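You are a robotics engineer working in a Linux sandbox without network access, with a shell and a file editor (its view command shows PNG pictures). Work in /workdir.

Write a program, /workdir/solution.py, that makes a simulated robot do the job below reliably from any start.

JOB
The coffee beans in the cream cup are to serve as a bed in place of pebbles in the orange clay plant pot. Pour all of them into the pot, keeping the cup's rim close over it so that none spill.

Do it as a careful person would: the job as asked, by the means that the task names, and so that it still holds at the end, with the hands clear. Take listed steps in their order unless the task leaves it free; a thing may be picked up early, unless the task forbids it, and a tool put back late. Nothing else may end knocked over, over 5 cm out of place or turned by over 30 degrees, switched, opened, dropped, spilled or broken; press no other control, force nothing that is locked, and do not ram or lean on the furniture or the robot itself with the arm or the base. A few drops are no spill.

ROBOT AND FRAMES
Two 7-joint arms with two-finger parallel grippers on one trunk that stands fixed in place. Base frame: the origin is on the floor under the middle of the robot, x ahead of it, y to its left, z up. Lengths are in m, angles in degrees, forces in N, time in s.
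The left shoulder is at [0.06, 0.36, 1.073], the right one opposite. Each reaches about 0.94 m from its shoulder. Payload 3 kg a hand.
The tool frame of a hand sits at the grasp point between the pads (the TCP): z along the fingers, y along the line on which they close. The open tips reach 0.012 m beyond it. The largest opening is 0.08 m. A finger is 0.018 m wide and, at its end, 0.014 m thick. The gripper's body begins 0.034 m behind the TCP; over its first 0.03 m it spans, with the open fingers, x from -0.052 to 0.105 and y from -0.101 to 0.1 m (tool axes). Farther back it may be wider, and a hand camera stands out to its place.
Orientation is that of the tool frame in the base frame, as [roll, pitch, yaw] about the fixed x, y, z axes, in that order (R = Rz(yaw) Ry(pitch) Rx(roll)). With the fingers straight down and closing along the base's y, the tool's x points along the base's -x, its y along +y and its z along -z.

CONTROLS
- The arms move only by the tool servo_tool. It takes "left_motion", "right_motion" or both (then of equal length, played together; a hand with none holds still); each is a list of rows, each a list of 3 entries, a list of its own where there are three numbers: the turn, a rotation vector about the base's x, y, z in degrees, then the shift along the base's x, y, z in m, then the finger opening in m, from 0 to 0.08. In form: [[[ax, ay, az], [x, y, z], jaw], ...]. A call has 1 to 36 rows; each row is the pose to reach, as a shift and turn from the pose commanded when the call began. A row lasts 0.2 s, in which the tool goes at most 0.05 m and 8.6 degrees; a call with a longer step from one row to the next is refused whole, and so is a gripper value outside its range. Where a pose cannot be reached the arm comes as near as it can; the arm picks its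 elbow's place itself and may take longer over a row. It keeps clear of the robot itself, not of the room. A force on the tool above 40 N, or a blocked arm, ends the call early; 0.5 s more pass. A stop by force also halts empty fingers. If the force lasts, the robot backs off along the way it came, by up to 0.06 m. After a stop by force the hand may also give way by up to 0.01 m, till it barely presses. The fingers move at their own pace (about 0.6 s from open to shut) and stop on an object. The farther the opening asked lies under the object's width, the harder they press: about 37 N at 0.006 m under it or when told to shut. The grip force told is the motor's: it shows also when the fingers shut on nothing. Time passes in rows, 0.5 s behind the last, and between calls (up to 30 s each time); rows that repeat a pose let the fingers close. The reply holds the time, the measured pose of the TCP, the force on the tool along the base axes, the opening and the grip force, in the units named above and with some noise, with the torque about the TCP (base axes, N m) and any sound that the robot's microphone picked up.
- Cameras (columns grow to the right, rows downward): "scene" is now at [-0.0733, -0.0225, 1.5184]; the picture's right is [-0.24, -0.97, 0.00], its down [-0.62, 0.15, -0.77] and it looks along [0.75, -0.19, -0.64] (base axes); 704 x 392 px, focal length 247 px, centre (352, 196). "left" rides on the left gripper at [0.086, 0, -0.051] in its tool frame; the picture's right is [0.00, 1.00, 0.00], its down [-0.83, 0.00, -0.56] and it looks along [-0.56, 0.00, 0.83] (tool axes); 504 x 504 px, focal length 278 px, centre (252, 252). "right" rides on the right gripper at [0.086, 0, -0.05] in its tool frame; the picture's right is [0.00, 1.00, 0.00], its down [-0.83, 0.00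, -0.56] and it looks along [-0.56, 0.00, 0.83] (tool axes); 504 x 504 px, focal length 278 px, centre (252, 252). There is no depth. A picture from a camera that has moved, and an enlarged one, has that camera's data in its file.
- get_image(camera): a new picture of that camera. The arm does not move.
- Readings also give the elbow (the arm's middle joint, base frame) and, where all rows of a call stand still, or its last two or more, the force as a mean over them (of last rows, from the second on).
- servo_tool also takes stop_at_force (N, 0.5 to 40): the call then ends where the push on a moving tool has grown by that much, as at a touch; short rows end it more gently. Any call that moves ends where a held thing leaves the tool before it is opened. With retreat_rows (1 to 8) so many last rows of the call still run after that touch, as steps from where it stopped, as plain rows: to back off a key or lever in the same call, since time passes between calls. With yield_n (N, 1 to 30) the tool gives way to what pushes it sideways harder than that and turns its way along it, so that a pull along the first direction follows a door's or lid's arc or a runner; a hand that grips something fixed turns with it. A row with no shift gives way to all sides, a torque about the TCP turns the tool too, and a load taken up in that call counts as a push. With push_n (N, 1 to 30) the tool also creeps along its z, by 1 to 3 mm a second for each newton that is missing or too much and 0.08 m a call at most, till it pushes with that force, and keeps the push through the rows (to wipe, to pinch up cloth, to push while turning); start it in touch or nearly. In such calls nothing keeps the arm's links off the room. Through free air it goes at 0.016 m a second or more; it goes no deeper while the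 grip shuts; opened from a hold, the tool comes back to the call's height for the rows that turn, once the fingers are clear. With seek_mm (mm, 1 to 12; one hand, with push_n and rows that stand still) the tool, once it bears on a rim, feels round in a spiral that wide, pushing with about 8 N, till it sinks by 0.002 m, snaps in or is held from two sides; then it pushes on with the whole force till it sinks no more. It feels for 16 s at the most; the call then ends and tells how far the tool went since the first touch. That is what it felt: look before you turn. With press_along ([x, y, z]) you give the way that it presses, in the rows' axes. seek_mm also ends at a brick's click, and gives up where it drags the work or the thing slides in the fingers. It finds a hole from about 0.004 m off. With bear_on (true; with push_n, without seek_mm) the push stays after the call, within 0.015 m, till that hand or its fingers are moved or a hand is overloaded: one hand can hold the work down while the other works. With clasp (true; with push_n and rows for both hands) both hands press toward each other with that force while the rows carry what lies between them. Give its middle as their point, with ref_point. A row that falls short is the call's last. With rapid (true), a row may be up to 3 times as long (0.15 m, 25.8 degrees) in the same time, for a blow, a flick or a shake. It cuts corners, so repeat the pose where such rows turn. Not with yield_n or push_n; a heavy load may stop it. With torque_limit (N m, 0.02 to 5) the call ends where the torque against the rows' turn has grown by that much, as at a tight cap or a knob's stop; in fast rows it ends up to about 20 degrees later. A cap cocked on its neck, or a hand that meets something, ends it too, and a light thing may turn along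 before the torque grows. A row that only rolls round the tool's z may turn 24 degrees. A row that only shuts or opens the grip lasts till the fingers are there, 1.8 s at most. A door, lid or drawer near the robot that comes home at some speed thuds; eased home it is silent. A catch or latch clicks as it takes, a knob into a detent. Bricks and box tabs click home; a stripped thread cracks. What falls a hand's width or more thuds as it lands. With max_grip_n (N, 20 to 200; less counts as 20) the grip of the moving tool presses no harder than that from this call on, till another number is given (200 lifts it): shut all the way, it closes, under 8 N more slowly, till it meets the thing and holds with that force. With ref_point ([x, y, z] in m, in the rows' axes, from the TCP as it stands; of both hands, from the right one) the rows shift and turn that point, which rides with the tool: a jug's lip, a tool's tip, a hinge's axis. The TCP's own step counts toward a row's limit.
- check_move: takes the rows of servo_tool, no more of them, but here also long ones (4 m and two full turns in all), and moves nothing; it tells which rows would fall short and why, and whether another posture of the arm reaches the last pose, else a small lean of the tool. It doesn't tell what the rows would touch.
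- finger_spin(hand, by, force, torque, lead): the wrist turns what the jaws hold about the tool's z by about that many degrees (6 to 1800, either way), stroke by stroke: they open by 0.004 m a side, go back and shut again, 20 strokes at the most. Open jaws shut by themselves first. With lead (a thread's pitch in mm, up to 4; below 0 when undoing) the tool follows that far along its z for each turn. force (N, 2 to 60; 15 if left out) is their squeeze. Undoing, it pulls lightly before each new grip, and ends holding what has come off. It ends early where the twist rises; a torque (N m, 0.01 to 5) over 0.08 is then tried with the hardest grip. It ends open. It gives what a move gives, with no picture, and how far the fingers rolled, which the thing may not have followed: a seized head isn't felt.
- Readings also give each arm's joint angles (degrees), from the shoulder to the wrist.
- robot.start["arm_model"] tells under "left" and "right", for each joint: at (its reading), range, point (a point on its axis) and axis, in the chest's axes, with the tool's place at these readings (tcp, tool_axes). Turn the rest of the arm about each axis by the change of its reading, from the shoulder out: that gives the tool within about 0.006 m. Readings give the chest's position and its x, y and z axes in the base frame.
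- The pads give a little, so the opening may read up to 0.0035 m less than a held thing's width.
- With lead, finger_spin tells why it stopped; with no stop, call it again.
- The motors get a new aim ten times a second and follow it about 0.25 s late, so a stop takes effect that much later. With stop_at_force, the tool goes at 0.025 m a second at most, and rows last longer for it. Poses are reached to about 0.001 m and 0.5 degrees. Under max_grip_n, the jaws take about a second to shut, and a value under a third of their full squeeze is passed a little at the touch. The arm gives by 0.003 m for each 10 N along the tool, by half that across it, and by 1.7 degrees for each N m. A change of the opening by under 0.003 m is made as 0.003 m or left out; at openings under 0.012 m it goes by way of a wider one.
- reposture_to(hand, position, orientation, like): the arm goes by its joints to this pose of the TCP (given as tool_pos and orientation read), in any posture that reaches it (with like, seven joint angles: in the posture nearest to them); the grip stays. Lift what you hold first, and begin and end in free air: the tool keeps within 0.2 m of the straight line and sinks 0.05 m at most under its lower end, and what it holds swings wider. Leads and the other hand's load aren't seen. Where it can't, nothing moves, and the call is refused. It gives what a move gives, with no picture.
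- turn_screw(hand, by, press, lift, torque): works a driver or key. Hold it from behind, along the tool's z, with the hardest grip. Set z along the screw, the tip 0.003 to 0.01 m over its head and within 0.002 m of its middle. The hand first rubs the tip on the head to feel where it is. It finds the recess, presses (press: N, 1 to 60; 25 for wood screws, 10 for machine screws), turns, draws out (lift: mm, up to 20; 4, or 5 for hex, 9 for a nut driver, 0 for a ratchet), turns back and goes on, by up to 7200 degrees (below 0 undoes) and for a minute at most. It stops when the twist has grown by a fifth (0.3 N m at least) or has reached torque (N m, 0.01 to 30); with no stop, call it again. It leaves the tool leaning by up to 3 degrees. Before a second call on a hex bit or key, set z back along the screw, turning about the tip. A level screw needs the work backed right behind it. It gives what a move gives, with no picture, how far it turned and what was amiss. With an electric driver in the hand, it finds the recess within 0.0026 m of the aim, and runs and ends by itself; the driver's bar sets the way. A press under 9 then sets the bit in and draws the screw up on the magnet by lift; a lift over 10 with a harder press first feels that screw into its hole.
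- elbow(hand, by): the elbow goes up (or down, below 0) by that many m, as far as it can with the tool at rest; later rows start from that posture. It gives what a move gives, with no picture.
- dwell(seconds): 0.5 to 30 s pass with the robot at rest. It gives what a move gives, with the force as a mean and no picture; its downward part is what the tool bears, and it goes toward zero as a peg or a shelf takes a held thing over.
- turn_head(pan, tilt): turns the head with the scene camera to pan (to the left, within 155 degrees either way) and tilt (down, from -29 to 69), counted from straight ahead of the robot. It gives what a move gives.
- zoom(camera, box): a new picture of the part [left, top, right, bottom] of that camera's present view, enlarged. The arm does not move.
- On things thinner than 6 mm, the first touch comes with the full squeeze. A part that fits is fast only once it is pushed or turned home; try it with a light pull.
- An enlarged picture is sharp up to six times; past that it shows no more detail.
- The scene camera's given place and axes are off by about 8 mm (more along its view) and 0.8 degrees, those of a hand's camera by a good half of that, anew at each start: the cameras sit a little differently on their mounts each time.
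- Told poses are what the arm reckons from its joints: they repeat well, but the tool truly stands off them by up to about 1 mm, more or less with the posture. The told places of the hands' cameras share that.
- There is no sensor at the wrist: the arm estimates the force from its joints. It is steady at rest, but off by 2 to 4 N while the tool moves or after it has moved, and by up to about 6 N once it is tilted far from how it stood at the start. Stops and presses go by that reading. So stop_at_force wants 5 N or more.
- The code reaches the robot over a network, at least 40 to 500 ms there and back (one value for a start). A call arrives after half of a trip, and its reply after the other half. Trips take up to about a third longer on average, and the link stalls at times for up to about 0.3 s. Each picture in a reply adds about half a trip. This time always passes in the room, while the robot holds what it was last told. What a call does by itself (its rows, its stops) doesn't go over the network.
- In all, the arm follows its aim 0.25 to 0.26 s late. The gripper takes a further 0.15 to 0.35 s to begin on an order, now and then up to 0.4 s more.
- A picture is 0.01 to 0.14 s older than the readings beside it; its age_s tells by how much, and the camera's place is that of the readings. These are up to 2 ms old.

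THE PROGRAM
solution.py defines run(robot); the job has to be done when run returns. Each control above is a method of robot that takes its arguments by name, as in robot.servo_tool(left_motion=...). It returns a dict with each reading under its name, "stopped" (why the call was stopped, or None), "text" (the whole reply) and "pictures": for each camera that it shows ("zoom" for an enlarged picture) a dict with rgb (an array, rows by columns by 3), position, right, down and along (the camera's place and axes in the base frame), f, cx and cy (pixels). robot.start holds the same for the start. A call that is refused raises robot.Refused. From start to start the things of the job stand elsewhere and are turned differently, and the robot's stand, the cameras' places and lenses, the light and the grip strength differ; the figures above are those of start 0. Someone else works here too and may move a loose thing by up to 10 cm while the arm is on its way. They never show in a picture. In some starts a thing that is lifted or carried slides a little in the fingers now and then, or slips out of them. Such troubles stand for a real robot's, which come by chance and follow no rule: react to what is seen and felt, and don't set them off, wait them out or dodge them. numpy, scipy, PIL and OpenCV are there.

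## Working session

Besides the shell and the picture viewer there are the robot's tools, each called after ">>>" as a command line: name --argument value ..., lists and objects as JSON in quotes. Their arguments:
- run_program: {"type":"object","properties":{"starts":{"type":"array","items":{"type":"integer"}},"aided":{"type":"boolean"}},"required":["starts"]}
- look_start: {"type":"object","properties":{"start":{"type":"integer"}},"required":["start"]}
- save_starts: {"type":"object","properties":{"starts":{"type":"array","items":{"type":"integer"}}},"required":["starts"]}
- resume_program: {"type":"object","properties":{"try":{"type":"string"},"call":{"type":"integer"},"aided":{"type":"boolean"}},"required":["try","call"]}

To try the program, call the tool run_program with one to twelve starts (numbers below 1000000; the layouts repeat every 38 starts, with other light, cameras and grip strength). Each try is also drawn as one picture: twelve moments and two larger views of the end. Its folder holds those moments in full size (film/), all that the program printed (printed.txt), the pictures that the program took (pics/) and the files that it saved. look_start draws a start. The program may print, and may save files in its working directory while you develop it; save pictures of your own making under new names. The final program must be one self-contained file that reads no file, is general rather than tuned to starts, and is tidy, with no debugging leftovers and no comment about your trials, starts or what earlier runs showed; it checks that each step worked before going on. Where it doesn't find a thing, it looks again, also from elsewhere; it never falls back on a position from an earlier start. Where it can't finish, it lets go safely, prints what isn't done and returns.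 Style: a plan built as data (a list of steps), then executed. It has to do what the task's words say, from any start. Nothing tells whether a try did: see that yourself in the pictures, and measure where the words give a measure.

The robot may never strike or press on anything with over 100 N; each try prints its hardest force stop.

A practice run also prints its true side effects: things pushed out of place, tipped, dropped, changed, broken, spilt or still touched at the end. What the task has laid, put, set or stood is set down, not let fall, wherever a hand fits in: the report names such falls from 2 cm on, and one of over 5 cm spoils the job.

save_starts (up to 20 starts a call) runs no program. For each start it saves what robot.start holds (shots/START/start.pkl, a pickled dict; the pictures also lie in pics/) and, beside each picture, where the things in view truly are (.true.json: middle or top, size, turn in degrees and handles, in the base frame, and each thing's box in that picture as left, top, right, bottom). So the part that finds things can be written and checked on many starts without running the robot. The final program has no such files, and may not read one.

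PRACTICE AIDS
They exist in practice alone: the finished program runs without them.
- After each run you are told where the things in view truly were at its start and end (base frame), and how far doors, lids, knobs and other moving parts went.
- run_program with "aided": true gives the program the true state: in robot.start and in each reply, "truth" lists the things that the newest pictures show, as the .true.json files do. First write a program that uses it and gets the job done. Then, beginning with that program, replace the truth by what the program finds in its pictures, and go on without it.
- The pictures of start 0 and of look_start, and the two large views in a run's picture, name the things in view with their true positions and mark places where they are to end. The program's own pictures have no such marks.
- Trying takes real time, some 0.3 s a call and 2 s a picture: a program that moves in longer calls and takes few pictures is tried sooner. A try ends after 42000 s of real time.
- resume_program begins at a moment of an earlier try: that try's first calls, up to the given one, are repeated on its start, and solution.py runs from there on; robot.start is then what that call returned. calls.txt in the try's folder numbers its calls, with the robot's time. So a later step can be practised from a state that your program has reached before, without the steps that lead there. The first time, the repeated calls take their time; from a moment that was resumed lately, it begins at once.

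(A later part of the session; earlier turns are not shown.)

```bash
cd /workdir && cat src/d_see.py; ls runs; cat brief.sh strip.py
```

```text
# ---------------------------------------------------------------- pictures

class Picture:
    """A picture with its camera; offset (camera axes, m) corrects the camera's told place."""

    def __init__(self, data, offset=(0.0, 0.0, 0.0)):
        self.axes = np.stack([data["right"], data["down"], data["along"]], 1).astype(float)
        self.position = np.asarray(data["position"], float) + self.axes @ np.asarray(offset)
        self.f, self.centre = float(data["f"]), np.array([data["cx"], data["cy"]], float) - 0.5
        self.rgb = cv2.GaussianBlur(np.asarray(data["rgb"], np.float32), (0, 0), 0.8)
        self.log = np.log(self.rgb + 12)
        red, green, blue = np.moveaxis(cv2.GaussianBlur(self.rgb, (0, 0), 0.8) + 4, -1, 0)
        self.value = np.maximum(np.maximum(red, green), blue) - 4
        self.orange = ramp(green / red, 0.68, 0.58)
        self.blue = ramp(blue / red, 1.15, 1.45)
        self.set_mat_level(42.0)

    def set_mat_level(self, level):
        """Class the pixels, given how bright the black mat shows."""
        dark = ramp(self.value, 1.9 * level + 8, 1.5 * level + 4)
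        self.mat = dark * (1 - self.orange) * (1 - self.blue)
        self.pale = (1 - dark) * (1 - self.orange) * (1 - self.blue)

    def project(self, points):
        local = (points - self.position) @ self.axes
        depth = np.where(local[..., 2:] > 0.01, local[..., 2:], np.nan)
        return self.centre + self.f * local[..., :2] / depth

    def scale(self, point):
        """Pixels to the metre at a point."""
        return self.f / np.linalg.norm(point - self.position)

    def read(self, layer, pixels):
        """Values of a layer at pixels; NaN outside the picture."""
        flat = np.nan_to_num(pixels.reshape(-1, 2), nan=-9.0).clip(-9, 9999).astype(np.float32)
        padded = np.pad(flat, ((0, -len(flat) % 4096), (0, 0))).reshape(-1, 4096, 2)
        values = cv2.remap(layer, padded, None, cv2.INTER_LINEAR, borderMode=cv2.BORDER_CONSTANT,
                           borderValue=(np.nan,) * 4)
        return values.reshape((-1,) + layer.shape[2:])[:len(flat)].reshape(pixels.shape[:-1] + layer.shape[2:])

    def at(self, layer, points):
        return self.read(layer, self.project(points))


def ramp(values, zero, one):
    return np.clip((values - zero) / (one - zero), 0, 1).astype(np.float32)


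def disc(radius):
    size = round(radius)
    return (np.hypot(*np.mgrid[-size:size + 1, -size:size + 1]) <= size + 0.3).astype(np.uint8)


def mean_seen(values):
    """Mean with what is out of view counted as nothing."""
    return np.nan_to_num(values).mean(-1)


def climb(score, start, steps, rounds):
    """Pattern search for the highest score; score takes a batch of rows."""
    best, steps = np.array(start, float), np.array(steps, float)
    moves = np.stack(np.meshgrid(*[[0, -1, 1]] * len(best)), -1).reshape(-1, len(best))
    for _ in range(rounds):
        for _ in range(25):
            scores = score(best + moves * steps)
            if scores.max() <= scores[0]:
                break
            best = best + moves[np.argmax(scores)] * steps
        steps = steps / 2
    return best, scores.max()


# The outline of an open finger's black pad as a hand camera that sits true sees it
# (pixels from the picture's centre at a focal length of 277.5), and its depth.
PAD_OUTLINE = np.array([(146.6, 90.8), (115.8, 91.1), (114.0, 96.3), (115.0, 101.5), (110.3, 103.4),
                        (108.2, 113.9), (110.6, 128.2), (117.6, 137.4), (116.9, 144.4),
                        (123.7, 163.2), (149.0, 163.2), (165.2, 136.1), (169.2, 132.4)])
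PAD_DEPTH = 0.094


def camera_offset(pictures):
    """How far a hand camera sits from its told place, from where it sees its own open fingers."""
    edges = np.roll(PAD_OUTLINE, -1, 0) - PAD_OUTLINE
    points, normals = [], []
    for corner, edge in zip(PAD_OUTLINE, edges):
        count = int(np.ceil(np.linalg.norm(edge) / 4))
        points += [corner + edge * (k + 0.5) / count for k in range(count)]
        normals += [unit(np.array([-edge[1], edge[0]]))] * count
    points = np.concatenate([points, np.array(points) * [-1, 1]]) * PAD_DEPTH / 277.5
    normals = np.concatenate([normals, np.array(normals) * [-1, 1]])
    layers = [picture.log.mean(-1) for picture in pictures]

    def score(offsets, reach):
        total = 0
        for picture, layer in zip(pictures, layers):
            pixels = picture.centre + picture.f * (points - offsets[:, None, :2]) / (PAD_DEPTH - offsets[:, None, 2:])
            step = picture.read(layer, pixels + reach * normals) - picture.read(layer, pixels - reach * normals)
            total = total + mean_seen(np.tanh(step / 0.8))
        return total / len(pictures)

    span = np.arange(-0.012, 0.0121, 0.001)
    trials = np.stack(np.meshgrid(span, span, 1.5 * span[::2]), -1).reshape(-1, 3)
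    return climb(lambda offsets: score(offsets, 1.3), trials[np.argmax(score(trials, 3.0))], [0.0005] * 3, 4)[0]


# ---------------------------------------------------------------- finding the things

def border(inset, height=0.0):
    """Points round the chest's top in its own frame, inset from the outer edge."""
    x, y = TOP_LENGTH / 2 - inset, TOP_DEPTH / 2 - inset
    long, short = np.linspace(-x, x, 40), np.linspace(-y, y, 28)
    return np.concatenate([np.stack([long, 0 * long + side * y, 0 * long + height], -1) for side in (-1, 1)]
                          + [np.stack([0 * short + side * x, short, 0 * short + height], -1) for side in (-1, 1)])


def refine_top(pictures, pose, turn=1.0):
    """Fit the top's (x, y, turn) to the black mat with its blue edge; also gives a score."""
    def score(poses):
        middles = np.c_[poses[:, :2], np.full(len(poses), TOP_HEIGHT)][:, None]
        inside, edge, outside = (border(*where) @ inverse(spin(2, poses[:, 2])) + middles
                                 for where in ((0.014 + reach, 0.0), (0.005, 0.008), (-0.004 - reach, 0.008)))
        steps = [picture.at(picture.mat, inside) * (1 - picture.at(picture.mat, outside))
                 * (0.3 + picture.at(blue, edge)) for picture, blue in zip(pictures, blues)]
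        return mean_seen(np.concatenate(steps, 1))

    for reach in (0.016, 0.008, 0.003):
        blues = [cv2.GaussianBlur(picture.blue, (0, 0), 0.7 * reach * picture.f) for picture in pictures]
        pose, best = climb(score, pose, [reach / 2, reach / 2, 80 * reach * turn], 2)
    return pose, best


def find_top(pictures):
    """The chest's top as (x, y, turn), with its second axis pointing away from the robot, and a score."""
    step = 0.015
    x, y = np.meshgrid(np.arange(-0.3, 1.6, step), np.arange(-1.3, 1.3, step), indexing="ij")
    plane = np.stack([x, y, 0 * x + TOP_HEIGHT], -1)
    around = np.stack(np.meshgrid(*[np.arange(-34, 35) * step] * 2, indexing="ij"), -1)
    mat = sum(np.nan_to_num(picture.at(picture.mat, plane) - 0.3) for picture in pictures)
    blue = sum(np.nan_to_num(picture.at(cv2.dilate(picture.blue, np.ones((1 + int(picture.f / 40),) * 2)), plane))
               for picture in pictures)
    found = []
    for turn in range(0, 180, 5):
        beyond = (np.abs(around @ spin(2, turn)[:2, :2]) - [TOP_LENGTH / 2, TOP_DEPTH / 2]).max(-1)
        inner, edge, outer = (part.astype(np.float32) / part.sum() for part in (
            beyond < -0.02, np.abs(beyond) < 0.012, np.abs(beyond - 0.035) < 0.025))
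        match = (cv2.filter2D(mat, -1, inner - outer, borderType=cv2.BORDER_CONSTANT)
                 + cv2.filter2D(blue, -1, 1.5 * edge - 3 * inner, borderType=cv2.BORDER_CONSTANT))
        best = np.unravel_index(np.argmax(match), match.shape)
        found.append((match[best], x[best], y[best], turn))
    pose, score = max((refine_top(pictures, row[1:]) for row in sorted(found)[-5:]), key=lambda fit: fit[1])
    if spin(2, pose[2])[:2, 1] @ pose[:2] < 0:
        pose[2] -= 180
    return pose, score


def learn_mat(picture, room):
    """Set a picture's classes by the brightness of the mat in it."""
    spots = np.concatenate([border(inset) for inset in np.arange(0.03, 0.22, 0.02)]) @ room.axes.T + room.middle
    values = picture.at(picture.value, spots)
    values = values[values < 85]
    if len(values) > 40:
        picture.set_mat_level(np.percentile(values, 60))
    return picture


@dataclass
class Vessel:
    name: str
    colour: str      # the class of its pixels
    rings: tuple     # (depth under the rim, radius), from the rim to the foot

    @property
    def radius(self):
        return self.rings[0][1]

    @property
    def height(self):
        return self.rings[-1][0]

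    def points(self, grow=0.0):
        return np.concatenate([circle(radius + grow, 48, -depth) for depth, radius in self.rings])

    def outline(self, picture, rim, turn=np.eye(3), count=64):
        """Points on the outline in this picture (from the rim's middle, vessel's axes) and outward normals."""
        points = self.points()
        pixels = picture.project(points @ turn.T + rim)
        if np.isnan(pixels).any():
            return None
        hull = cv2.convexHull(pixels.astype(np.float32), returnPoints=False)[:, 0]
        hull = np.r_[hull, hull[0]]
        run = np.r_[0, np.cumsum(np.linalg.norm(np.diff(pixels[hull], axis=0), axis=1))]
        marks = (np.arange(count) + 0.5) * run[-1] / count
        edge = np.searchsorted(run, marks) - 1
        share = ((marks - run[edge]) / (run[edge + 1] - run[edge]))[:, None]
        first, second = hull[edge], hull[edge + 1]
        along = unit(pixels[second] - pixels[first])
        return points[first] * (1 - share) + points[second] * share, along[:, ::-1] * [1, -1]


CUP = Vessel("cream cup", "pale", ((0.0, CUP_R + 0.0003), (CUP_H, 0.034)))
POT = Vessel("clay pot", "orange", ((0.0, POT_R), (0.018, POT_R - 0.001), (POT_H, 0.033)))


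def edge_strength(picture, vessel, pixels, across):
    """How much pixels look like the vessel's edge (0 to 1); across leads from them outward."""
    contrast = picture.read(picture.log, pixels - across) - picture.read(picture.log, pixels + across)
    colour = picture.read(getattr(picture, vessel.colour), pixels - 1.3 * across)
    return np.nan_to_num(np.tanh(np.linalg.norm(contrast, axis=-1) / 1.2) * colour)


def likeness(picture, vessel, rims):
    """How well the upright vessel, at each of some nearby places, fits a picture (0 to 1)."""
    outline = vessel.outline(picture, rims.mean(0), count=40)
    if outline is None:
        return np.zeros(len(rims))
    points, normals = outline
    pixels = picture.project(rims[:, None] + points)
    across = max(1.3, 0.003 * picture.scale(rims.mean(0))) * normals
    middle = pixels.mean(1, keepdims=True)
    filled = mean_seen(picture.read(getattr(picture, vessel.colour), middle + 0.8 * (pixels - middle)))
    near = spin(2, bearing(picture.position - rims.mean(0)) + np.linspace(-50, 50, 7))[..., 0] * vessel.radius
    wall, mouth = (picture.at(picture.log[..., 0], rims[:, None] + part * near) for part in (1.05, 0.65))
    hollow = mean_seen(ramp(wall - mouth, 0.0, 0.5))
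    return edge_strength(picture, vessel, pixels, across).mean(-1) * filled * (0.4 + 0.6 * hollow)


def search(pictures, room, vessel):
    """The best place for a vessel's rim over the whole top, and its score."""
    step, block = 0.004, 15
    x, y = np.meshgrid(np.arange(-82, 83) * step, np.arange(-52, 53) * step, indexing="ij")
    rims = np.stack([x, y, 0 * x + vessel.height], -1) @ room.axes.T + room.middle
    maps = []
    for picture in pictures:
        scores = np.zeros(x.shape)
        for i in range(0, x.shape[0], block):
            for j in range(0, x.shape[1], block):
                part = np.s_[i:i + block, j:j + block]
                scores[part] = likeness(picture, vessel, rims[part].reshape(-1, 3)).reshape(block, block)
        maps.append(0.7 * ndimage.maximum_filter(scores, 3) + 0.3 * scores)
    total = (np.mean(maps, 0) + np.max(maps, 0)) / 2
    best = np.unravel_index(np.argmax(total), total.shape)
    return rims[best], total[best]


def fit_outline(picture, vessel, pose_of, spread):
    """Fit a vessel to the edges in a picture. pose_of gives its (rim, axes) for numbers that start at zero and
    are known to about spread. Gives the pose, and the share of the outline in view that was found."""
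    numbers = np.zeros(len(spread))
    for reach in (0.012, 0.006, 0.003, 0.002):
        rim, turn = pose_of(numbers)
        outline = vessel.outline(picture, rim, turn, 96)
        if outline is None:
            return (rim, turn), 0.0
        points, normals = outline
        scale = picture.scale(rim)
        shifts = np.linspace(-1, 1, 41)[:, None, None]
        lines = picture.project(points @ turn.T + rim) + shifts * reach * scale * normals
        strength = edge_strength(picture, vessel, lines, 1.5 * normals)
        pick = np.argmax(strength * (1 - 0.3 * shifts[..., 0] ** 2), 0), np.arange(len(points))
        marks, weight = lines[pick], ramp(strength[pick], 0.05, 0.35)

        def misses(numbers):
            rim, turn = pose_of(numbers)
            off = np.nan_to_num(((picture.project(points @ turn.T + rim) - marks) * normals).sum(-1))
            return off / (0.0005 * scale + 0.3)

        def residuals(numbers):
            off = misses(numbers)
            return np.r_[weight * off / (1 + (0.002 * off / reach) ** 2) ** 0.4, 3 * numbers / spread]

        numbers = least_squares(residuals, numbers, x_scale=spread, max_nfev=15).x
    in_view = np.isfinite(picture.read(picture.value, marks)).mean()
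    return pose_of(numbers), np.mean(weight * (np.abs(misses(numbers)) < 1.8)) / max(in_view, 0.6)


def fit_standing(picture, vessel, rim):
    """The rim's middle of a vessel that stands near a place, and the share of its outline that was found."""
    (rim, _), share = fit_outline(picture, vessel, lambda shift: (rim + shift, np.eye(3)), [0.03, 0.03, 0.002])
    return rim, share


def sight(picture, vessel, rim):
    """A closer measure of a vessel that is expected at a place, or None if it is not there."""
    guesses = rim + np.concatenate([circle(0, 1), circle(0.008, 6), circle(0.016, 12)])
    found, share = max((fit_standing(picture, vessel, guess) for guess in guesses), key=lambda fit: fit[1])
    return found if share > 0.5 and np.linalg.norm(found - rim) < 0.02 else None


def find_clutter(pictures, room, known):
    """Cells over the top that no picture shows to be empty, leaving out the known vessels at their rims."""
    cells = room.grid()[:, :, :27]
    empty, occupied = np.zeros(cells.shape[:3], bool), np.zeros(cells.shape[:3], bool)
    for picture in pictures:
        rows, columns = np.indices(picture.mat.shape)
        rays = np.dstack([(np.dstack([columns, rows]) - picture.centre) / picture.f, 0 * rows + 1]) @ picture.axes.T
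        reach = (room.middle[2] - picture.position[2]) / np.minimum(rays[..., 2:], -1e-6)
        spots = room.local(picture.position + reach * rays)
        on_top = (np.abs(spots[..., :2]) < [TOP_LENGTH / 2 - 0.02, TOP_DEPTH / 2 - 0.02]).all(-1)
        size = int(0.012 * picture.f / np.linalg.norm(room.middle - picture.position)) * 2 + 1
        things = ((picture.mat < 0.5) & (picture.blue < 0.5) | ~on_top).astype(np.uint8)
        free = cv2.morphologyEx(1 - things, cv2.MORPH_OPEN, cv2.getStructuringElement(cv2.MORPH_ELLIPSE, (size, size)))
        labels, count = ndimage.label(free)
        areas = np.bincount(labels.ravel())
        areas[0] = 0
        free = areas[labels] > 0.1 * areas.max()
        other = (on_top & ~free).astype(np.uint8)
        for vessel, rim in known:
            pixels = picture.project(np.concatenate([vessel.points(0.012) + k * UP for k in (-0.01, 0.01)]) + rim)
            if not np.isnan(pixels).any():
                cv2.fillConvexPoly(other, cv2.convexHull(pixels.astype(np.int32)), 0)
        pixels = picture.project(cells)
        empty |= picture.read(free.astype(np.float32), pixels) > 0.5
        occupied |= picture.read(other.astype(np.float32), pixels) > 0.5
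    standing = np.logical_and.accumulate(~empty, axis=2)
    foot = standing[:, :, 4] & occupied[:, :, :4].any(-1)
    foot &= (np.abs(room.local(cells[:, :, 0])[..., :2]) < [TOP_LENGTH / 2 - 0.02, TOP_DEPTH / 2 - 0.02]).all(-1)
    for vessel, rim in known:
        foot &= np.linalg.norm(cells[:, :, 0, :2] - rim[:2], axis=-1) > vessel.radius + 0.008
    foot = ndimage.binary_opening(foot, disc(4))
    filled = np.zeros(Room.GRID_SHAPE, bool)
    filled[:, :, :27] = standing & foot[..., None]
    return ndimage.binary_dilation(filled)


def wall_value(picture, cup):
    """How bright the cup's inner wall shows."""
    return np.median(np.nan_to_num(picture.at(picture.value, circle(0.034, 24, -0.012) @ cup[1].T + cup[0])))


def fit_held(picture, tool, cup, most_swing):
    """The pose of a cup that is expected at a pose in the fingers, and the share of its rim that was found.
    The rim gives its place; the beans, or the bare bottom, show how it has swung about the line of the grip."""
    def brightness(points, turns, most):
        values = picture.at(picture.value, points @ inverse(turns) + rim) / (wall + 1)
        return np.fmin(values, most).mean(-1)

    rim, turn = cup
    wall = wall_value(picture, cup)
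    picture.set_mat_level(0.28 * wall)
    swings = np.outer(np.arange(-most_swing, most_swing + 1), tool[1][:, 1])
    turns = Rotation.from_rotvec(swings, degrees=True).as_matrix() @ turn
    lower_wall = np.concatenate([circle(0.031, 32, -depth) for depth in np.arange(0.036, 0.085, 0.004)])
    bottom = np.concatenate([circle(radius, 32, -0.074) for radius in (0.025, 0.027, 0.029, 0.031)])
    for _ in range(3):
        (rim, _), share = fit_outline(picture, CUP, lambda shift: (rim + tool[1] @ shift, turn), [0.015, 0.002, 0.015])
        turn = turns[np.argmin(brightness(lower_wall, turns, 0.3) + 0.5 * brightness(bottom, turns, 0.7))]
    return (rim, turn), share


def beans_in(picture, cup):
    """Whether a picture shows beans in the cup: a dark heap, or a spot much darker than what is round it."""
    inside = np.zeros(picture.value.shape, np.uint8)
    mouth = picture.project(circle(0.033, 32) @ cup[1].T + cup[0])
    cv2.fillConvexPoly(inside, np.nan_to_num(mouth).astype(np.int32), 1)
    scale = picture.scale(cup[0] - 0.07 * cup[1][:, 2])
    green = picture.rgb[..., 1] + 2
    around = cv2.morphologyEx(green, cv2.MORPH_CLOSE, disc(0.008 * scale))
    dark = (green < 0.3 * around) | (picture.value < 0.14 * wall_value(picture, cup))
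    return bool((inside * cv2.erode(dark.astype(np.uint8), disc(0.0018 * scale))).any())
003_start0
004_start0
005_start0
006_start39
006_start40
006_start41
006_start42
006_start43
006_start46
006_start47
006_start48
006_start51
006_start69
007_start40
007_start41
007_start43
008_start44
008_start49
008_start54
008_start55
008_start59
008_start65
009_start54
009_start55
009_start65
010_start103
010_start107
010_start76
010_start82
010_start92
010_start97
for s in "$@"; do echo "== $s"; grep -v "^Done" $s/printed.txt; grep -v "search\|^[a-z]" $s/notes.txt | sed 's/array//g; s/   */ /g; s/[][()]//g; s/, /,/g; s/ ,/,/g' | awk '{ if ($1=="mv") {} else if ($1=="plan_grip") g++; else printf "%s |", $0 } END {print " grips planned:", g}' | sed "s/fit_held/H/g; s/sight 'cream cup'/C/g; s/sight 'clay pot'/P/g"; done
import sys,glob,cv2,numpy as np,re
rows=[];S=int(sys.argv[1]);sel=eval(sys.argv[2])
for d in sys.argv[3:]:
    fs=sorted(glob.glob(d+'/pics/*.png'));cam=fs[-1].split('_')[-1];hs=[f for f in fs if f.endswith(cam)];ims=[]
    for k in sel:
        f=[f for f in fs if 'zoom' in f][k[1]] if isinstance(k,tuple) else hs[k]
        im=cv2.resize(cv2.imread(f),(S,S),interpolation=cv2.INTER_AREA);im=(255*(im/255.)**0.65).astype('u1')
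        cv2.putText(im,d.split('start')[-1]+' '+f.split('/')[-1][:-4],(3,13),0,.42,(0,255,255),1);ims.append(im)
    rows.append(np.hstack(ims))
per=max(1,1700//rows[0].shape[1])
while len(rows)%per:rows.append(rows[0]*0)
cv2.imwrite('v/a.png',np.vstack([np.hstack(rows[k:k+per]) for k in range(0,len(rows),per)]))
```

```bash
cd /workdir && timeout 100 python strip.py 280 '[-7,-6,-5,-4,-2,-1]' runs/010_*
```

```text
(no output)
```

View /workdir/v/a.png

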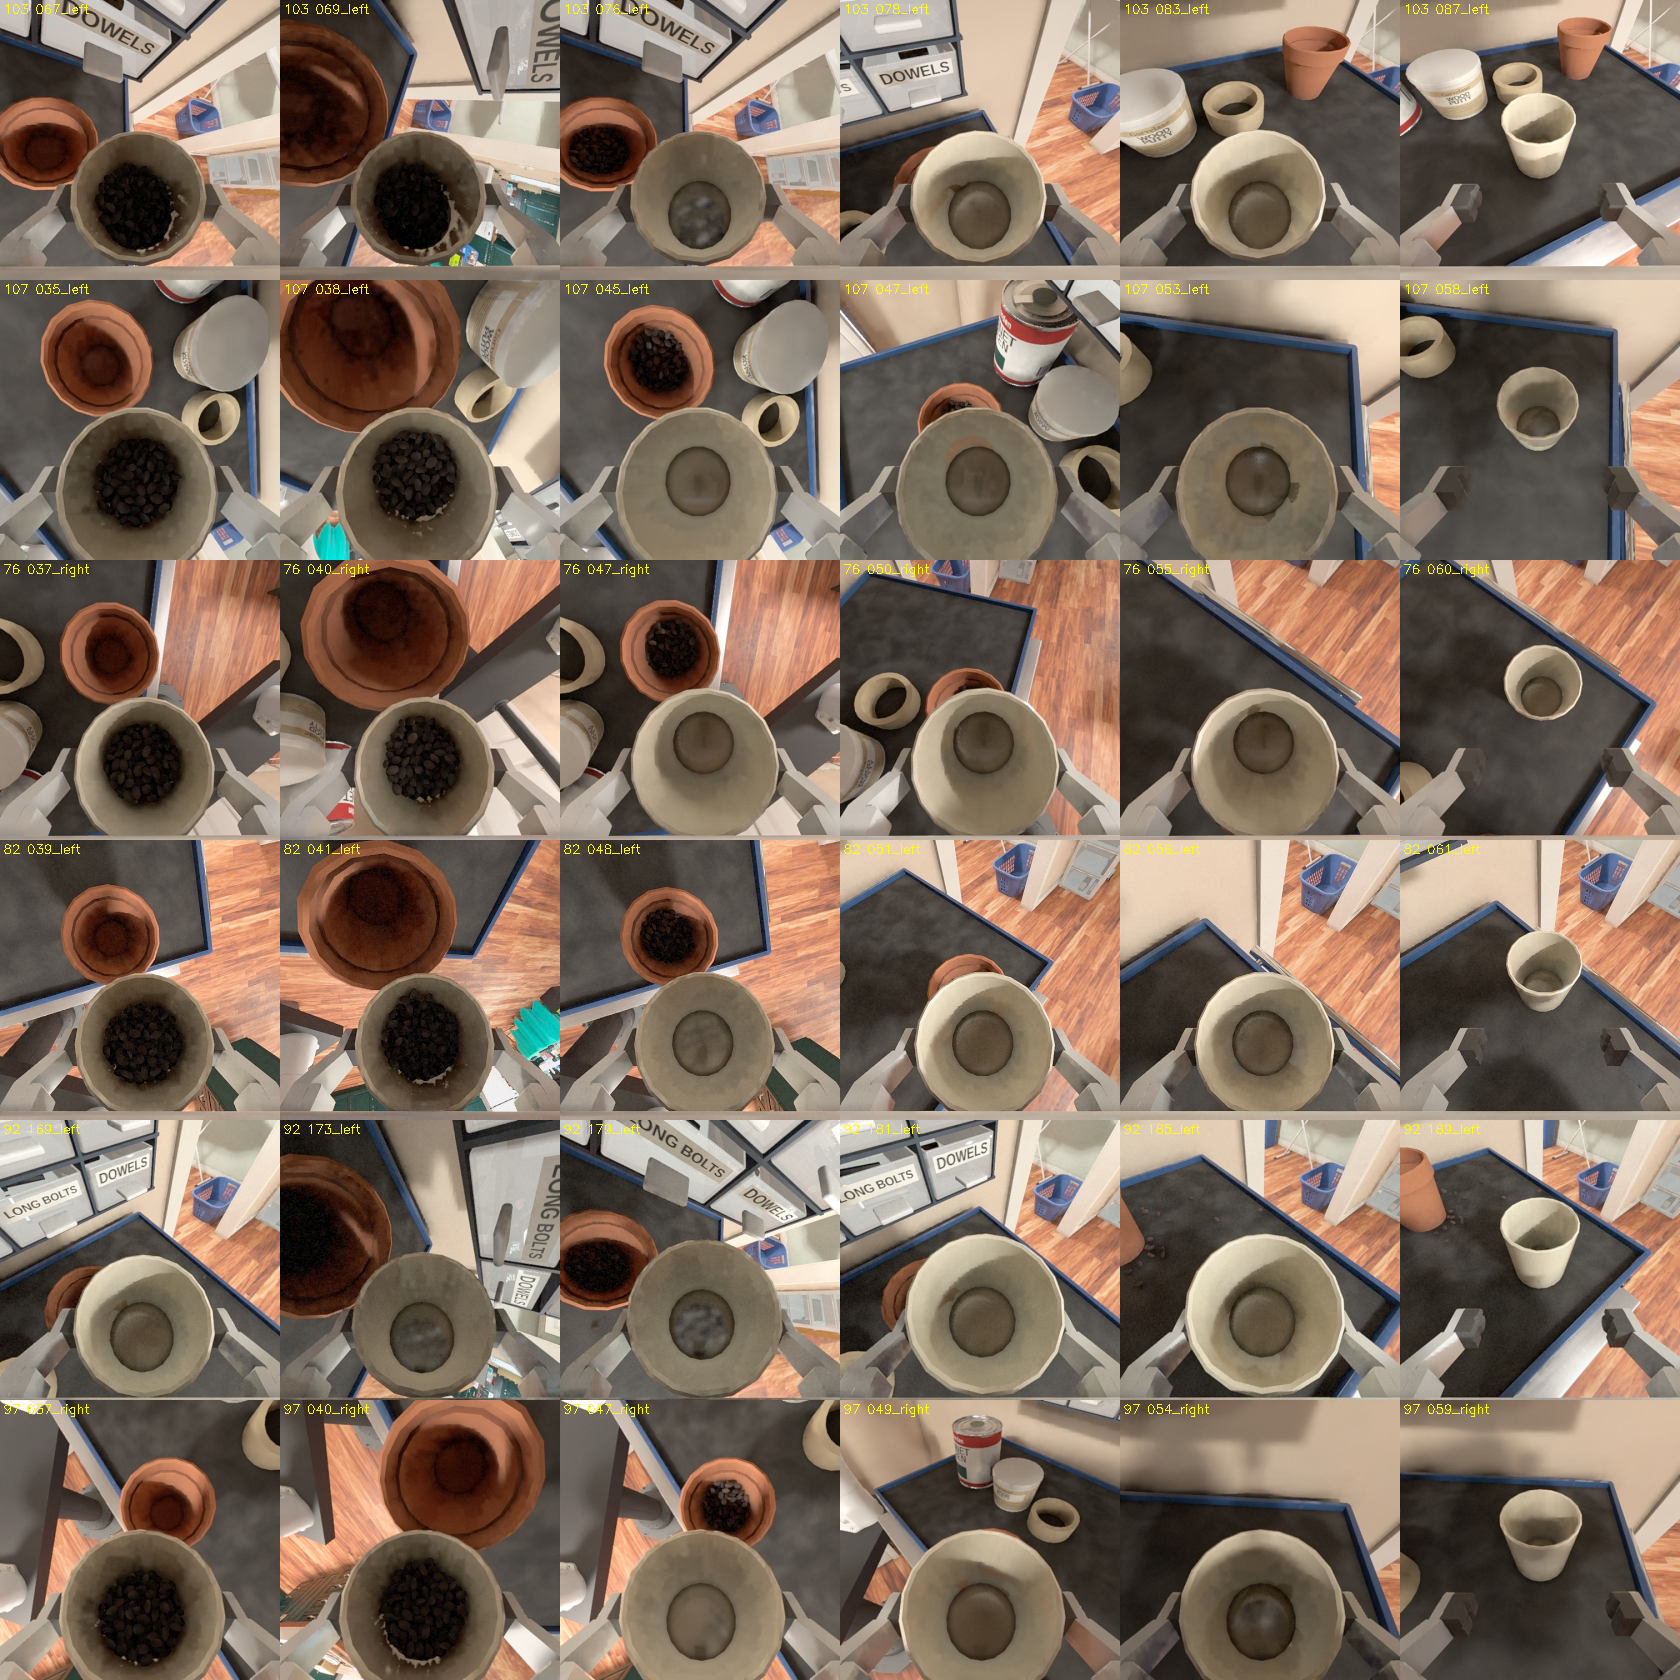

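```bash
cd /workdir && grep -v "search" runs/010_start92/notes.txt | cut -c1-200; cat runs/010_start92/printed.txt
```

```text
find the tool chest
   mv 2.3 l [ 0.4  0.  -0.1] [0.7, -1.0, -0.1] 0.08 0.1  
   mv 4.7 r [-0.1  0.4  0.4] [-0.5, 2.0, 1.3] 0.08 0.1  
find the cup and the pot
choose a grip
    plan_grip ('right', [-52.103, 25.586, 69.571, 47.49, 29.902, -0.204, -0.002, 0.019, 0.077, 0.0, 0.014, 0.004], 5.41, 0.15)
    plan_grip ('left', [61.509, 15.616, 61.975, 8.615, 12.858, 13.955, -0.002, 0.019, 0.0, 0.048, 0.009, 0.003], 5.13, 0.08)
    plan_grip ('right', [-74.764, 21.762, 71.363, 53.56, 34.67, 9.475, -0.001, 0.019, 0.0, 0.024, 0.015, 0.034], 5.38, 0.16)
    plan_grip ('left', [58.218, 14.639, 62.338, 20.443, -3.82, 23.58, 0.004, 0.019, 0.042, 0.052, 0.009, 0.023], 5.53, 0.06)
reach for the cup
   mv 41.4 r [-0.7 -0.2  0.5] [0.2, -1.0, -1.0] 0.08 0.0  
    sight ('cream cup', array([ 0.7577, -0.0536,  1.0398]), 0.88)
   mv 43.3 r [ 0.8 -0.3 -0. ] [0.3, -0.1, -1.2] 0.08 0.1  
    sight ('cream cup', array([ 0.7567, -0.0536,  1.0392]), 0.78)
   mv 46.9 r [0.  0.5 0.2] [-1.8, -0.7, -1.5] 0.08 0.1  
    sight ('cream cup', array([ 0.7566, -0.0536,  1.0392]), 0.79)
   mv 49.3 r [-1.  -0.5 -0.5] [-1.5, 2.1, -1.0] 0.08 0.1  
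grip the cup
    fit_held (array([17.6,  0.4,  0.7]), 3, 0.99)
lift the cup
   mv 52.6 r [ 0.5 -0.9  0.4] [0.1, -0.6, -3.3] 0.0735 37.0  
    fit_held (array([17.5,  0.3,  0.1]), 3, 0.97)
   mv 55.2 r [ 0.  -0.  -0.5] [-1.0, -0.8, -3.9] 0.0735 37.4  
    fit_held (array([17.1,  0.3,  0.5]), 3, 0.95)
bring its rim over the pot
    plan_pour ([-51.158, 32.805, 72.017, 54.621, 34.755, 7.373, 0.002, 0.019, 0.0, 0.001, 0.016, 0.021], 5.12, 0.17)
   mv 67.7 r [-18.7 -35.5   3.4] [-0.5, 1.3, -0.1] 0.0634 0.1 stopped in row 12 (right hand): the held thing left the tool; the commanded pose is now th 
   mv 71.3 r [-0.   0.4 -0.4] [0.2, 0.2, -2.3] 0.0 28.8  
   mv 75.1 r [-0.3 -0.5  0.5] [0.0, 0.0, -2.3] 0.0798 0.0  
find the cup and the pot
choose a grip
    plan_grip ('right', [-3.736, 24.703, 68.728, -4.402, 19.423, 13.785, 0.002, 0.019, 0.01, 0.019, 0.016, 0.047], 4.74, 0.28)
    plan_grip ('left', [38.829, 17.377, 59.781, 5.414, 27.734, 22.4, 0.0, 0.019, 0.003, 0.002, 0.01, 0.034], 4.29, 0.22)
    plan_grip ('right', [-28.712, 26.803, 68.936, 13.504, 35.06, 2.48, -0.003, 0.018, 0.012, 0.026, 0.016, 0.008], 4.59, 0.29)
    plan_grip ('left', [38.47, 18.733, 59.948, 0.469, 30.602, 23.004, 0.004, 0.018, 0.038, 0.013, 0.01, 0.031], 4.56, 0.18)
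reach for the cup
   mv 115.4 l [-1.1 -0.6 -0.2] [-0.1, 0.7, -2.2] 0.08 0.0  
    sight ('cream cup', array([0.8053, 0.0421, 1.0407]), 1.0)
   mv 118.6 l [0.5 0.3 0.6] [0.3, -1.2, -1.3] 0.08 0.1  
    sight ('cream cup', array([0.8046, 0.0419, 1.0407]), 0.83)
   mv 122.4 l [-0.3  0.2 -0.5] [0.3, 0.0, -1.4] 0.08 0.3  
    sight ('cream cup', array([0.8043, 0.0424, 1.0407]), 0.82)
   mv 124.7 l [ 0.1 -0.7  0.4] [0.0, -0.2, -2.6] 0.08 0.1  
grip the cup
    fit_held (array([17.1, -0.6,  1.6]), 3, 0.88)
lift the cup
   mv 128.1 l [ 0.1  0.3 -0.9] [-0.4, 1.0, -4.5] 0.0731 37.6  
    fit_held (array([16.9,  0.4,  2.5]), 2, 0.78)
   mv 130.4 l [ -0.1  -0.8 -30. ] [0.5, 0.9, -1.2] 0.0109 0.1 stopped in row 8 (left hand): the held thing left the tool; the commanded pose is now the  
   mv 137.8 l [ 0.6  0.1 -1. ] [1.0, 0.3, -2.1] 0.0798 0.2  
find the cup and the pot
choose a grip
    plan_grip ('right', [-11.63, 26.501, 71.165, 10.242, 18.612, 2.686, 0.001, 0.019, 0.014, 0.002, 0.014, 0.017], 5.17, 0.17)
    plan_grip ('left', [40.476, 16.007, 61.272, 20.602, 1.69, 33.369, 0.001, 0.019, 0.032, 0.005, 0.008, 0.006], 5.24, 0.05)
    plan_grip ('right', [-39.923, 25.195, 72.187, 7.666, 48.208, 2.168, -0.003, 0.019, 0.051, 0.022, 0.015, 0.0], 5.32, 0.18)
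    plan_grip ('left', [59.534, 15.232, 62.193, 0.506, 14.779, 19.21, 0.003, 0.019, 0.009, 0.003, 0.009, 0.002], 5.11, 0.07)
reach for the cup
   mv 179.7 l [-0.1  0.1  0.4] [0.0, 0.8, -1.8] 0.0798 0.0  
    sight ('cream cup', array([0.7802, 0.0048, 1.0413]), 1.0)
   mv 181.7 l [ 0.8  0.1 -0.1] [-0.1, 0.5, -1.8] 0.0798 0.0  
    sight ('cream cup', array([0.7797, 0.0051, 1.0412]), 0.95)
   mv 185.2 l [ 0.  -0.3 -0. ] [0.3, -0.1, -2.2] 0.0798 0.0  
    sight ('cream cup', array([0.7794, 0.005 , 1.0411]), 0.86)
   mv 187.6 l [-0.3  0.9  0.1] [0.5, 0.7, -2.2] 0.0798 0.1  
grip the cup
    fit_held (array([17.6, -0.3,  2.4]), 2, 0.98)
lift the cup
   mv 190.7 l [ 0.5 -0.6 -0.4] [0.4, 0.6, -4.3] 0.0731 37.3  
    fit_held (array([17.6, -0.4,  2.7]), 2, 0.96)
   mv 193.3 l [0.  0.3 0.6] [0.8, 0.9, -4.8] 0.0725 34.8  
    fit_held (array([21.5, -0.4,  3.9]), 3, 0.95)
bring its rim over the pot
    plan_pour ([75.0, 32.012, 61.443, 6.665, 2.862, 24.798, 0.002, 0.019, 0.004, 0.0, 0.008, 0.002], 4.34, 0.14)
   mv 205.5 l [ 0.  -0.2 -0.5] [-0.6, 0.6, -4.6] 0.0725 35.3  
    fit_held (array([21.6, -0.4,  4. ]), 3, 0.86)
   mv 208.4 l [-0.1  0.1  0.2] [-0.1, 0.9, -5.1] 0.0718 33.1  
    fit_held (array([28.5, -0.6,  2.4]), 0, 0.96)
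   mv 214.6 l [ 0.1 -0.2  0. ] [-0.4, 1.6, -4.7] 0.0716 30.9  
    fit_held (array([29.5, -0.8,  2.8]), 4, 0.72)
    plan_spot [-0.0217 -0.0593 -0.    ]
   mv 217.4 l [ 0.   0.6 -0.2] [-0.1, -0.4, -4.0] 0.0716 32.2  
    fit_held (array([30.1, -0.6,  2.5]), 3, 0.8)
   mv 219.2 l [-0.1  0.   0.6] [0.6, -0.2, -3.2] 0.0716 31.4  
   mv 223.4 l [ 0.1 -0.   0.8] [1.0, 0.9, -2.6] 0.08 0.0  
    sight ('cream cup', array([ 0.7549, -0.0548,  1.0413]), 0.92)
   mv 227.5 l [-0.1  0.6 -0.4] [0.9, 0.6, -2.8] 0.08 0.1  
find the cup and the pot
choose a grip
    plan_grip ('right', [-22.902, 25.182, 67.328, 10.038, 40.488, 7.139, -0.0, 0.012, 0.016, 0.018, 0.008, 0.003], 8.92, -0.09)
    plan_grip ('left', [36.136, 21.695, 61.99, 2.011, 45.537, 13.422, -0.001, 0.019, 0.003, 0.031, 0.009, 0.009], 5.03, 0.08)
    plan_grip ('right', [18.976, 14.87, 61.916, 10.799, -1.982, 16.778, 0.004, 0.019, 0.057, 0.053, 0.009, 0.034], 5.6, 0.06)
    plan_grip ('left', [67.71, 22.313, 62.388, -50.989, 72.489, 6.151, -0.004, 0.018, 0.014, 0.031, 0.009, 0.017], 5.28, 0.07)
reach for the cup
   mv 267.5 l [-0.1 -0.   0.1] [0.5, -0.2, -2.2] 0.08 0.1  
    sight ('cream cup', array([ 0.7556, -0.0551,  1.0411]), 1.0)
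   mv 269.5 l [-0.3  0.2  0.1] [0.3, -0.4, -1.1] 0.08 0.1  
    sight ('cream cup', array([ 0.7552, -0.0552,  1.0409]), 0.95)
   mv 273.1 l [ 0.6  0.9 -0.3] [0.0, -0.3, -1.3] 0.08 0.0  
    sight ('cream cup', array([ 0.7549, -0.0549,  1.0409]), 0.84)
   mv 275.4 l [ 0.4 -0.2  0.2] [-0.4, 0.1, -1.6] 0.08 0.0  
grip the cup
    fit_held (array([16.6, -0.5,  2.4]), 0, 0.9)
lift the cup
   mv 278.6 l [ 0.2  0.1 -0.3] [0.4, -0.1, -3.6] 0.0731 37.0  
    fit_held (array([16.5, -0.4,  0.5]), 3, 0.86)
   mv 281.2 l [-0.2  0.2  0.1] [1.0, -0.4, -3.5] 0.0731 37.5  
    fit_held (array([15.8,  0.3,  1.9]), 0, 0.82)
bring its rim over the pot
    plan_pour ([69.401, 32.742, 62.389, 1.367, 59.672, -3.21, 0.001, 0.019, 0.0, 0.011, 0.01, 0.006], 4.83, 0.08)
   mv 292.1 l [-0.5 -0.2 -0.5] [-0.4, 0.3, -3.0] 0.0731 37.1  
    fit_held (array([17.9, -0.6,  1.3]), 3, 0.79)
   mv 296.9 l [ 0.1 -0.9  0.7] [-1.2, -0.4, -2.4] 0.0731 36.8  
    fit_held (array([14.3,  1.1,  4. ]), 0, 0.76)
    sight ('clay pot', array([0.8447, 0.1548, 1.0459]), 0.88)
pour out the beans
   mv 300.0 l [ 0.2  0.9 -0.3] [0.1, -0.4, -4.1] 0.0731 36.9  
    fit_held (array([17.7, -0.9,  1.4]), 0, 0.87)
    brink [0.844  0.1536 1.046 ] 0.83
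   mv 306.7 l [-0.1 -0.3  0.1] [0.5, 0.8, -2.5] 0.0731 37.1  
   mv 308.3 l [-0.1 -0.2 -0.2] [0.4, 0.9, -2.5] 0.0731 37.2  
   mv 317.7 l [ 0.3  0.4 -0.5] [0.3, -0.6, -3.4] 0.0731 36.3  
    fit_held (array([17.4, -0.5,  1.4]), 0, 0.84)
    beans_in True
   mv 320.9 l [-0.5 -0.9  0.7] [0.0, -1.0, -2.0] 0.0731 36.9  
    fit_held (array([16.7, -0.5,  2.9]), 0, 0.91)
    beans_in False
   mv 325.7 l [0.7 0.7 0. ] [0.3, -0.7, -3.6] 0.0731 36.8  
   mv 328.3 l [-0.4 -0.9 -0.5] [0.2, -0.6, -3.3] 0.0731 37.1  
    fit_held (array([17.5, -0.4,  1.7]), 0, 0.87)
    brink [0.8442 0.1536 1.0464] 0.89
   mv 335.1 l [0.4 0.3 0.5] [0.6, 0.6, -3.0] 0.0731 36.4  
   mv 337.5 l [-0.5  0.2 -0.3] [-0.1, 1.0, -3.6] 0.0731 36.7  
   mv 346.8 l [-0.4 -0.8 -0.1] [0.4, 0.4, -2.9] 0.0731 36.7  
    fit_held (array([17.5, -0.8,  1.3]), 0, 0.82)
    beans_in True
   mv 349.8 l [ 0.1  0.7 -0.4] [0.9, 0.2, -1.9] 0.0731 36.8  
    fit_held (array([16.8, -0.1,  2.8]), 0, 0.92)
    beans_in False
   mv 354.6 l [ 0.6 -0.4  1. ] [0.0, -0.3, -3.6] 0.0727 35.1  
   mv 357.4 l [-0.8  0.2 -0.3] [0.5, -0.2, -4.0] 0.0727 35.0  
    fit_held (array([20.1, -0.8,  1.2]), 0, 0.91)
    brink [0.844  0.1536 1.0463] 0.85
   mv 364.2 l [-0.3  0.1  0.1] [0.5, 0.3, -2.9] 0.0727 35.4  
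   mv 367.4 l [ 0.2 -0.4 -0.2] [-0.2, 0.7, -3.2] 0.0727 35.0  
   mv 376.9 l [-0.1  0.3  0. ] [1.7, 0.6, -2.9] 0.072 33.3  
    fit_held (array([29.3, -0.7,  0. ]), 0, 0.81)
    beans_in True
   mv 379.9 l [-0.6 -0.6  0. ] [1.1, 0.4, -3.0] 0.0714 30.4  
    fit_held (array([31.3, -0.3, -1.7]), 7, 0.9)
    beans_in False
set the cup back
   mv 382.4 l [ 0.3  0.5 -0.5] [0.0, 0.6, -3.0] 0.0714 30.3  
    fit_held (array([31.2, -0.1, -1.8]), 7, 0.81)
    plan_spot [ 0.0009  0.0009 -0.    ]
   mv 384.6 l [-0.1 -0.4  0.4] [0.0, 1.0, -2.7] 0.0714 30.3  
    fit_held (array([31.4, -0.5, -2.1]), 7, 0.9)
   mv 386.4 l [0.9 0.6 3.3] [0.2, 1.4, 3.8] 0.0714 30.7  
   mv 391.0 l [-0.6 -0.7 -3.6] [2.1, -0.2, -1.5] 0.08 0.2  
    sight ('cream cup', array([ 0.7648, -0.0515,  1.0414]), 0.93)
take the hand away
   mv 395.3 l [-0.2  0.4  0. ] [0.0, 0.4, -2.3] 0.08 0.0  
Could not bring its rim over the pot: stopped in row 12 (right hand): the held thing left the tool; the commanded pose is now the measured one.
Could not lift the cup: stopped in row 8 (left hand): the held thing left the tool; the commanded pose is now the measured one.
Could not bring its rim over the pot: the cup has slid in the fingers.
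Done: the beans are in the pot and the cup stands empty.
```

```bash
cd /workdir && ls runs/010_start92/pics/*.png | wc -l; ls runs/010_start92/pics/*.png | xargs -n1 basename | tr '\n' ' '; cat cat.py; cat crop.py; ls runs/010_start92
```

```text
71
000_left.png 000_right.png 000_scene.png 003_left.png 004_right.png 007_zoom.png 008_left.png 009_right.png 014_right.png 018_zoom.png 019_left.png 020_right.png 021_right.png 023_right.png 027_right.png 029_right.png 031_right.png 043_zoom.png 044_left.png 045_right.png 050_left.png 054_zoom.png 055_left.png 056_right.png 057_left.png 059_left.png 063_left.png 065_left.png 075_zoom.png 076_left.png 077_right.png 082_left.png 085_zoom.png 086_left.png 087_right.png 088_left.png 090_left.png 094_left.png 096_left.png 098_left.png 101_left.png 103_left.png 106_left.png 109_left.png 113_left.png 120_zoom.png 121_left.png 122_right.png 127_left.png 130_zoom.png 131_left.png 132_right.png 133_left.png 135_left.png 138_left.png 140_left.png 143_left.png 145_left.png 148_left.png 150_left.png 156_left.png 158_left.png 161_left.png 167_left.png 169_left.png 173_left.png 179_left.png 181_left.png 183_left.png 185_left.png 189_left.png import sys,cv2,numpy as np
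out=sys.argv[1]; cols=int(sys.argv[2]); S=int(sys.argv[3]); ims=[]
for f in sys.argv[4:]:
    im=cv2.imread(f); k=S/max(im.shape[:2]); im=cv2.resize(im,None,fx=k,fy=k,interpolation=cv2.INTER_AREA if k<1 else cv2.INTER_CUBIC)
    cv2.putText(im,'/'.join(f.split('/')[-3::2])[-34:],(4,14),0,0.45,(0,255,255),1); ims.append(im)
H=max(i.shape[0] for i in ims);W=max(i.shape[1] for i in ims)
ims=[np.pad(i,((0,H-i.shape[0]),(0,W-i.shape[1]),(0,0))) for i in ims]
while len(ims)%cols: ims.append(ims[0]*0)
cv2.imwrite(out,np.vstack([np.hstack(ims[k:k+cols]) for k in range(0,len(ims),cols)]))
import sys,cv2,numpy as np
ims=[]
for f in sys.argv[2:]:
    im=cv2.imread(f)[230:504,90:410].astype('f4');im=(255*np.clip(im/np.percentile(im[60:220,80:240],97),0,1.)**0.7).astype('u1')
    im=cv2.resize(im,None,fx=1.3,fy=1.3,interpolation=cv2.INTER_CUBIC);cv2.putText(im,f.split('start')[-1].replace('/pics/',' '),(3,14),0,.5,(0,255,255),1);ims.append(im)
c=int(sys.argv[1])
while len(ims)%c:ims.append(ims[0]*0)
cv2.imwrite('v/a.png',np.vstack([np.hstack(ims[k:k+c]) for k in range(0,len(ims),c)]))
calls.txt
film
film.png
notes.txt
pics
printed.txt
solution.py
```

```bash
cd /workdir && P=runs/010_start92/pics; timeout 60 python cat.py v/a.png 4 420 $P/043_zoom.png $P/050_left.png $P/075_zoom.png $P/082_left.png $P/127_left.png $P/135_left.png $P/148_left.png $P/150_left.png $P/156_left.png $P/158_left.png $P/185_left.png $P/189_left.png; python - <<'E'
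import cv2
im=cv2.imread('/workdir/v/a.png');cv2.imwrite('/workdir/v/a.png',(255*(im/255.)**0.65).astype('u1'))
E
```

```text
(no output)
```

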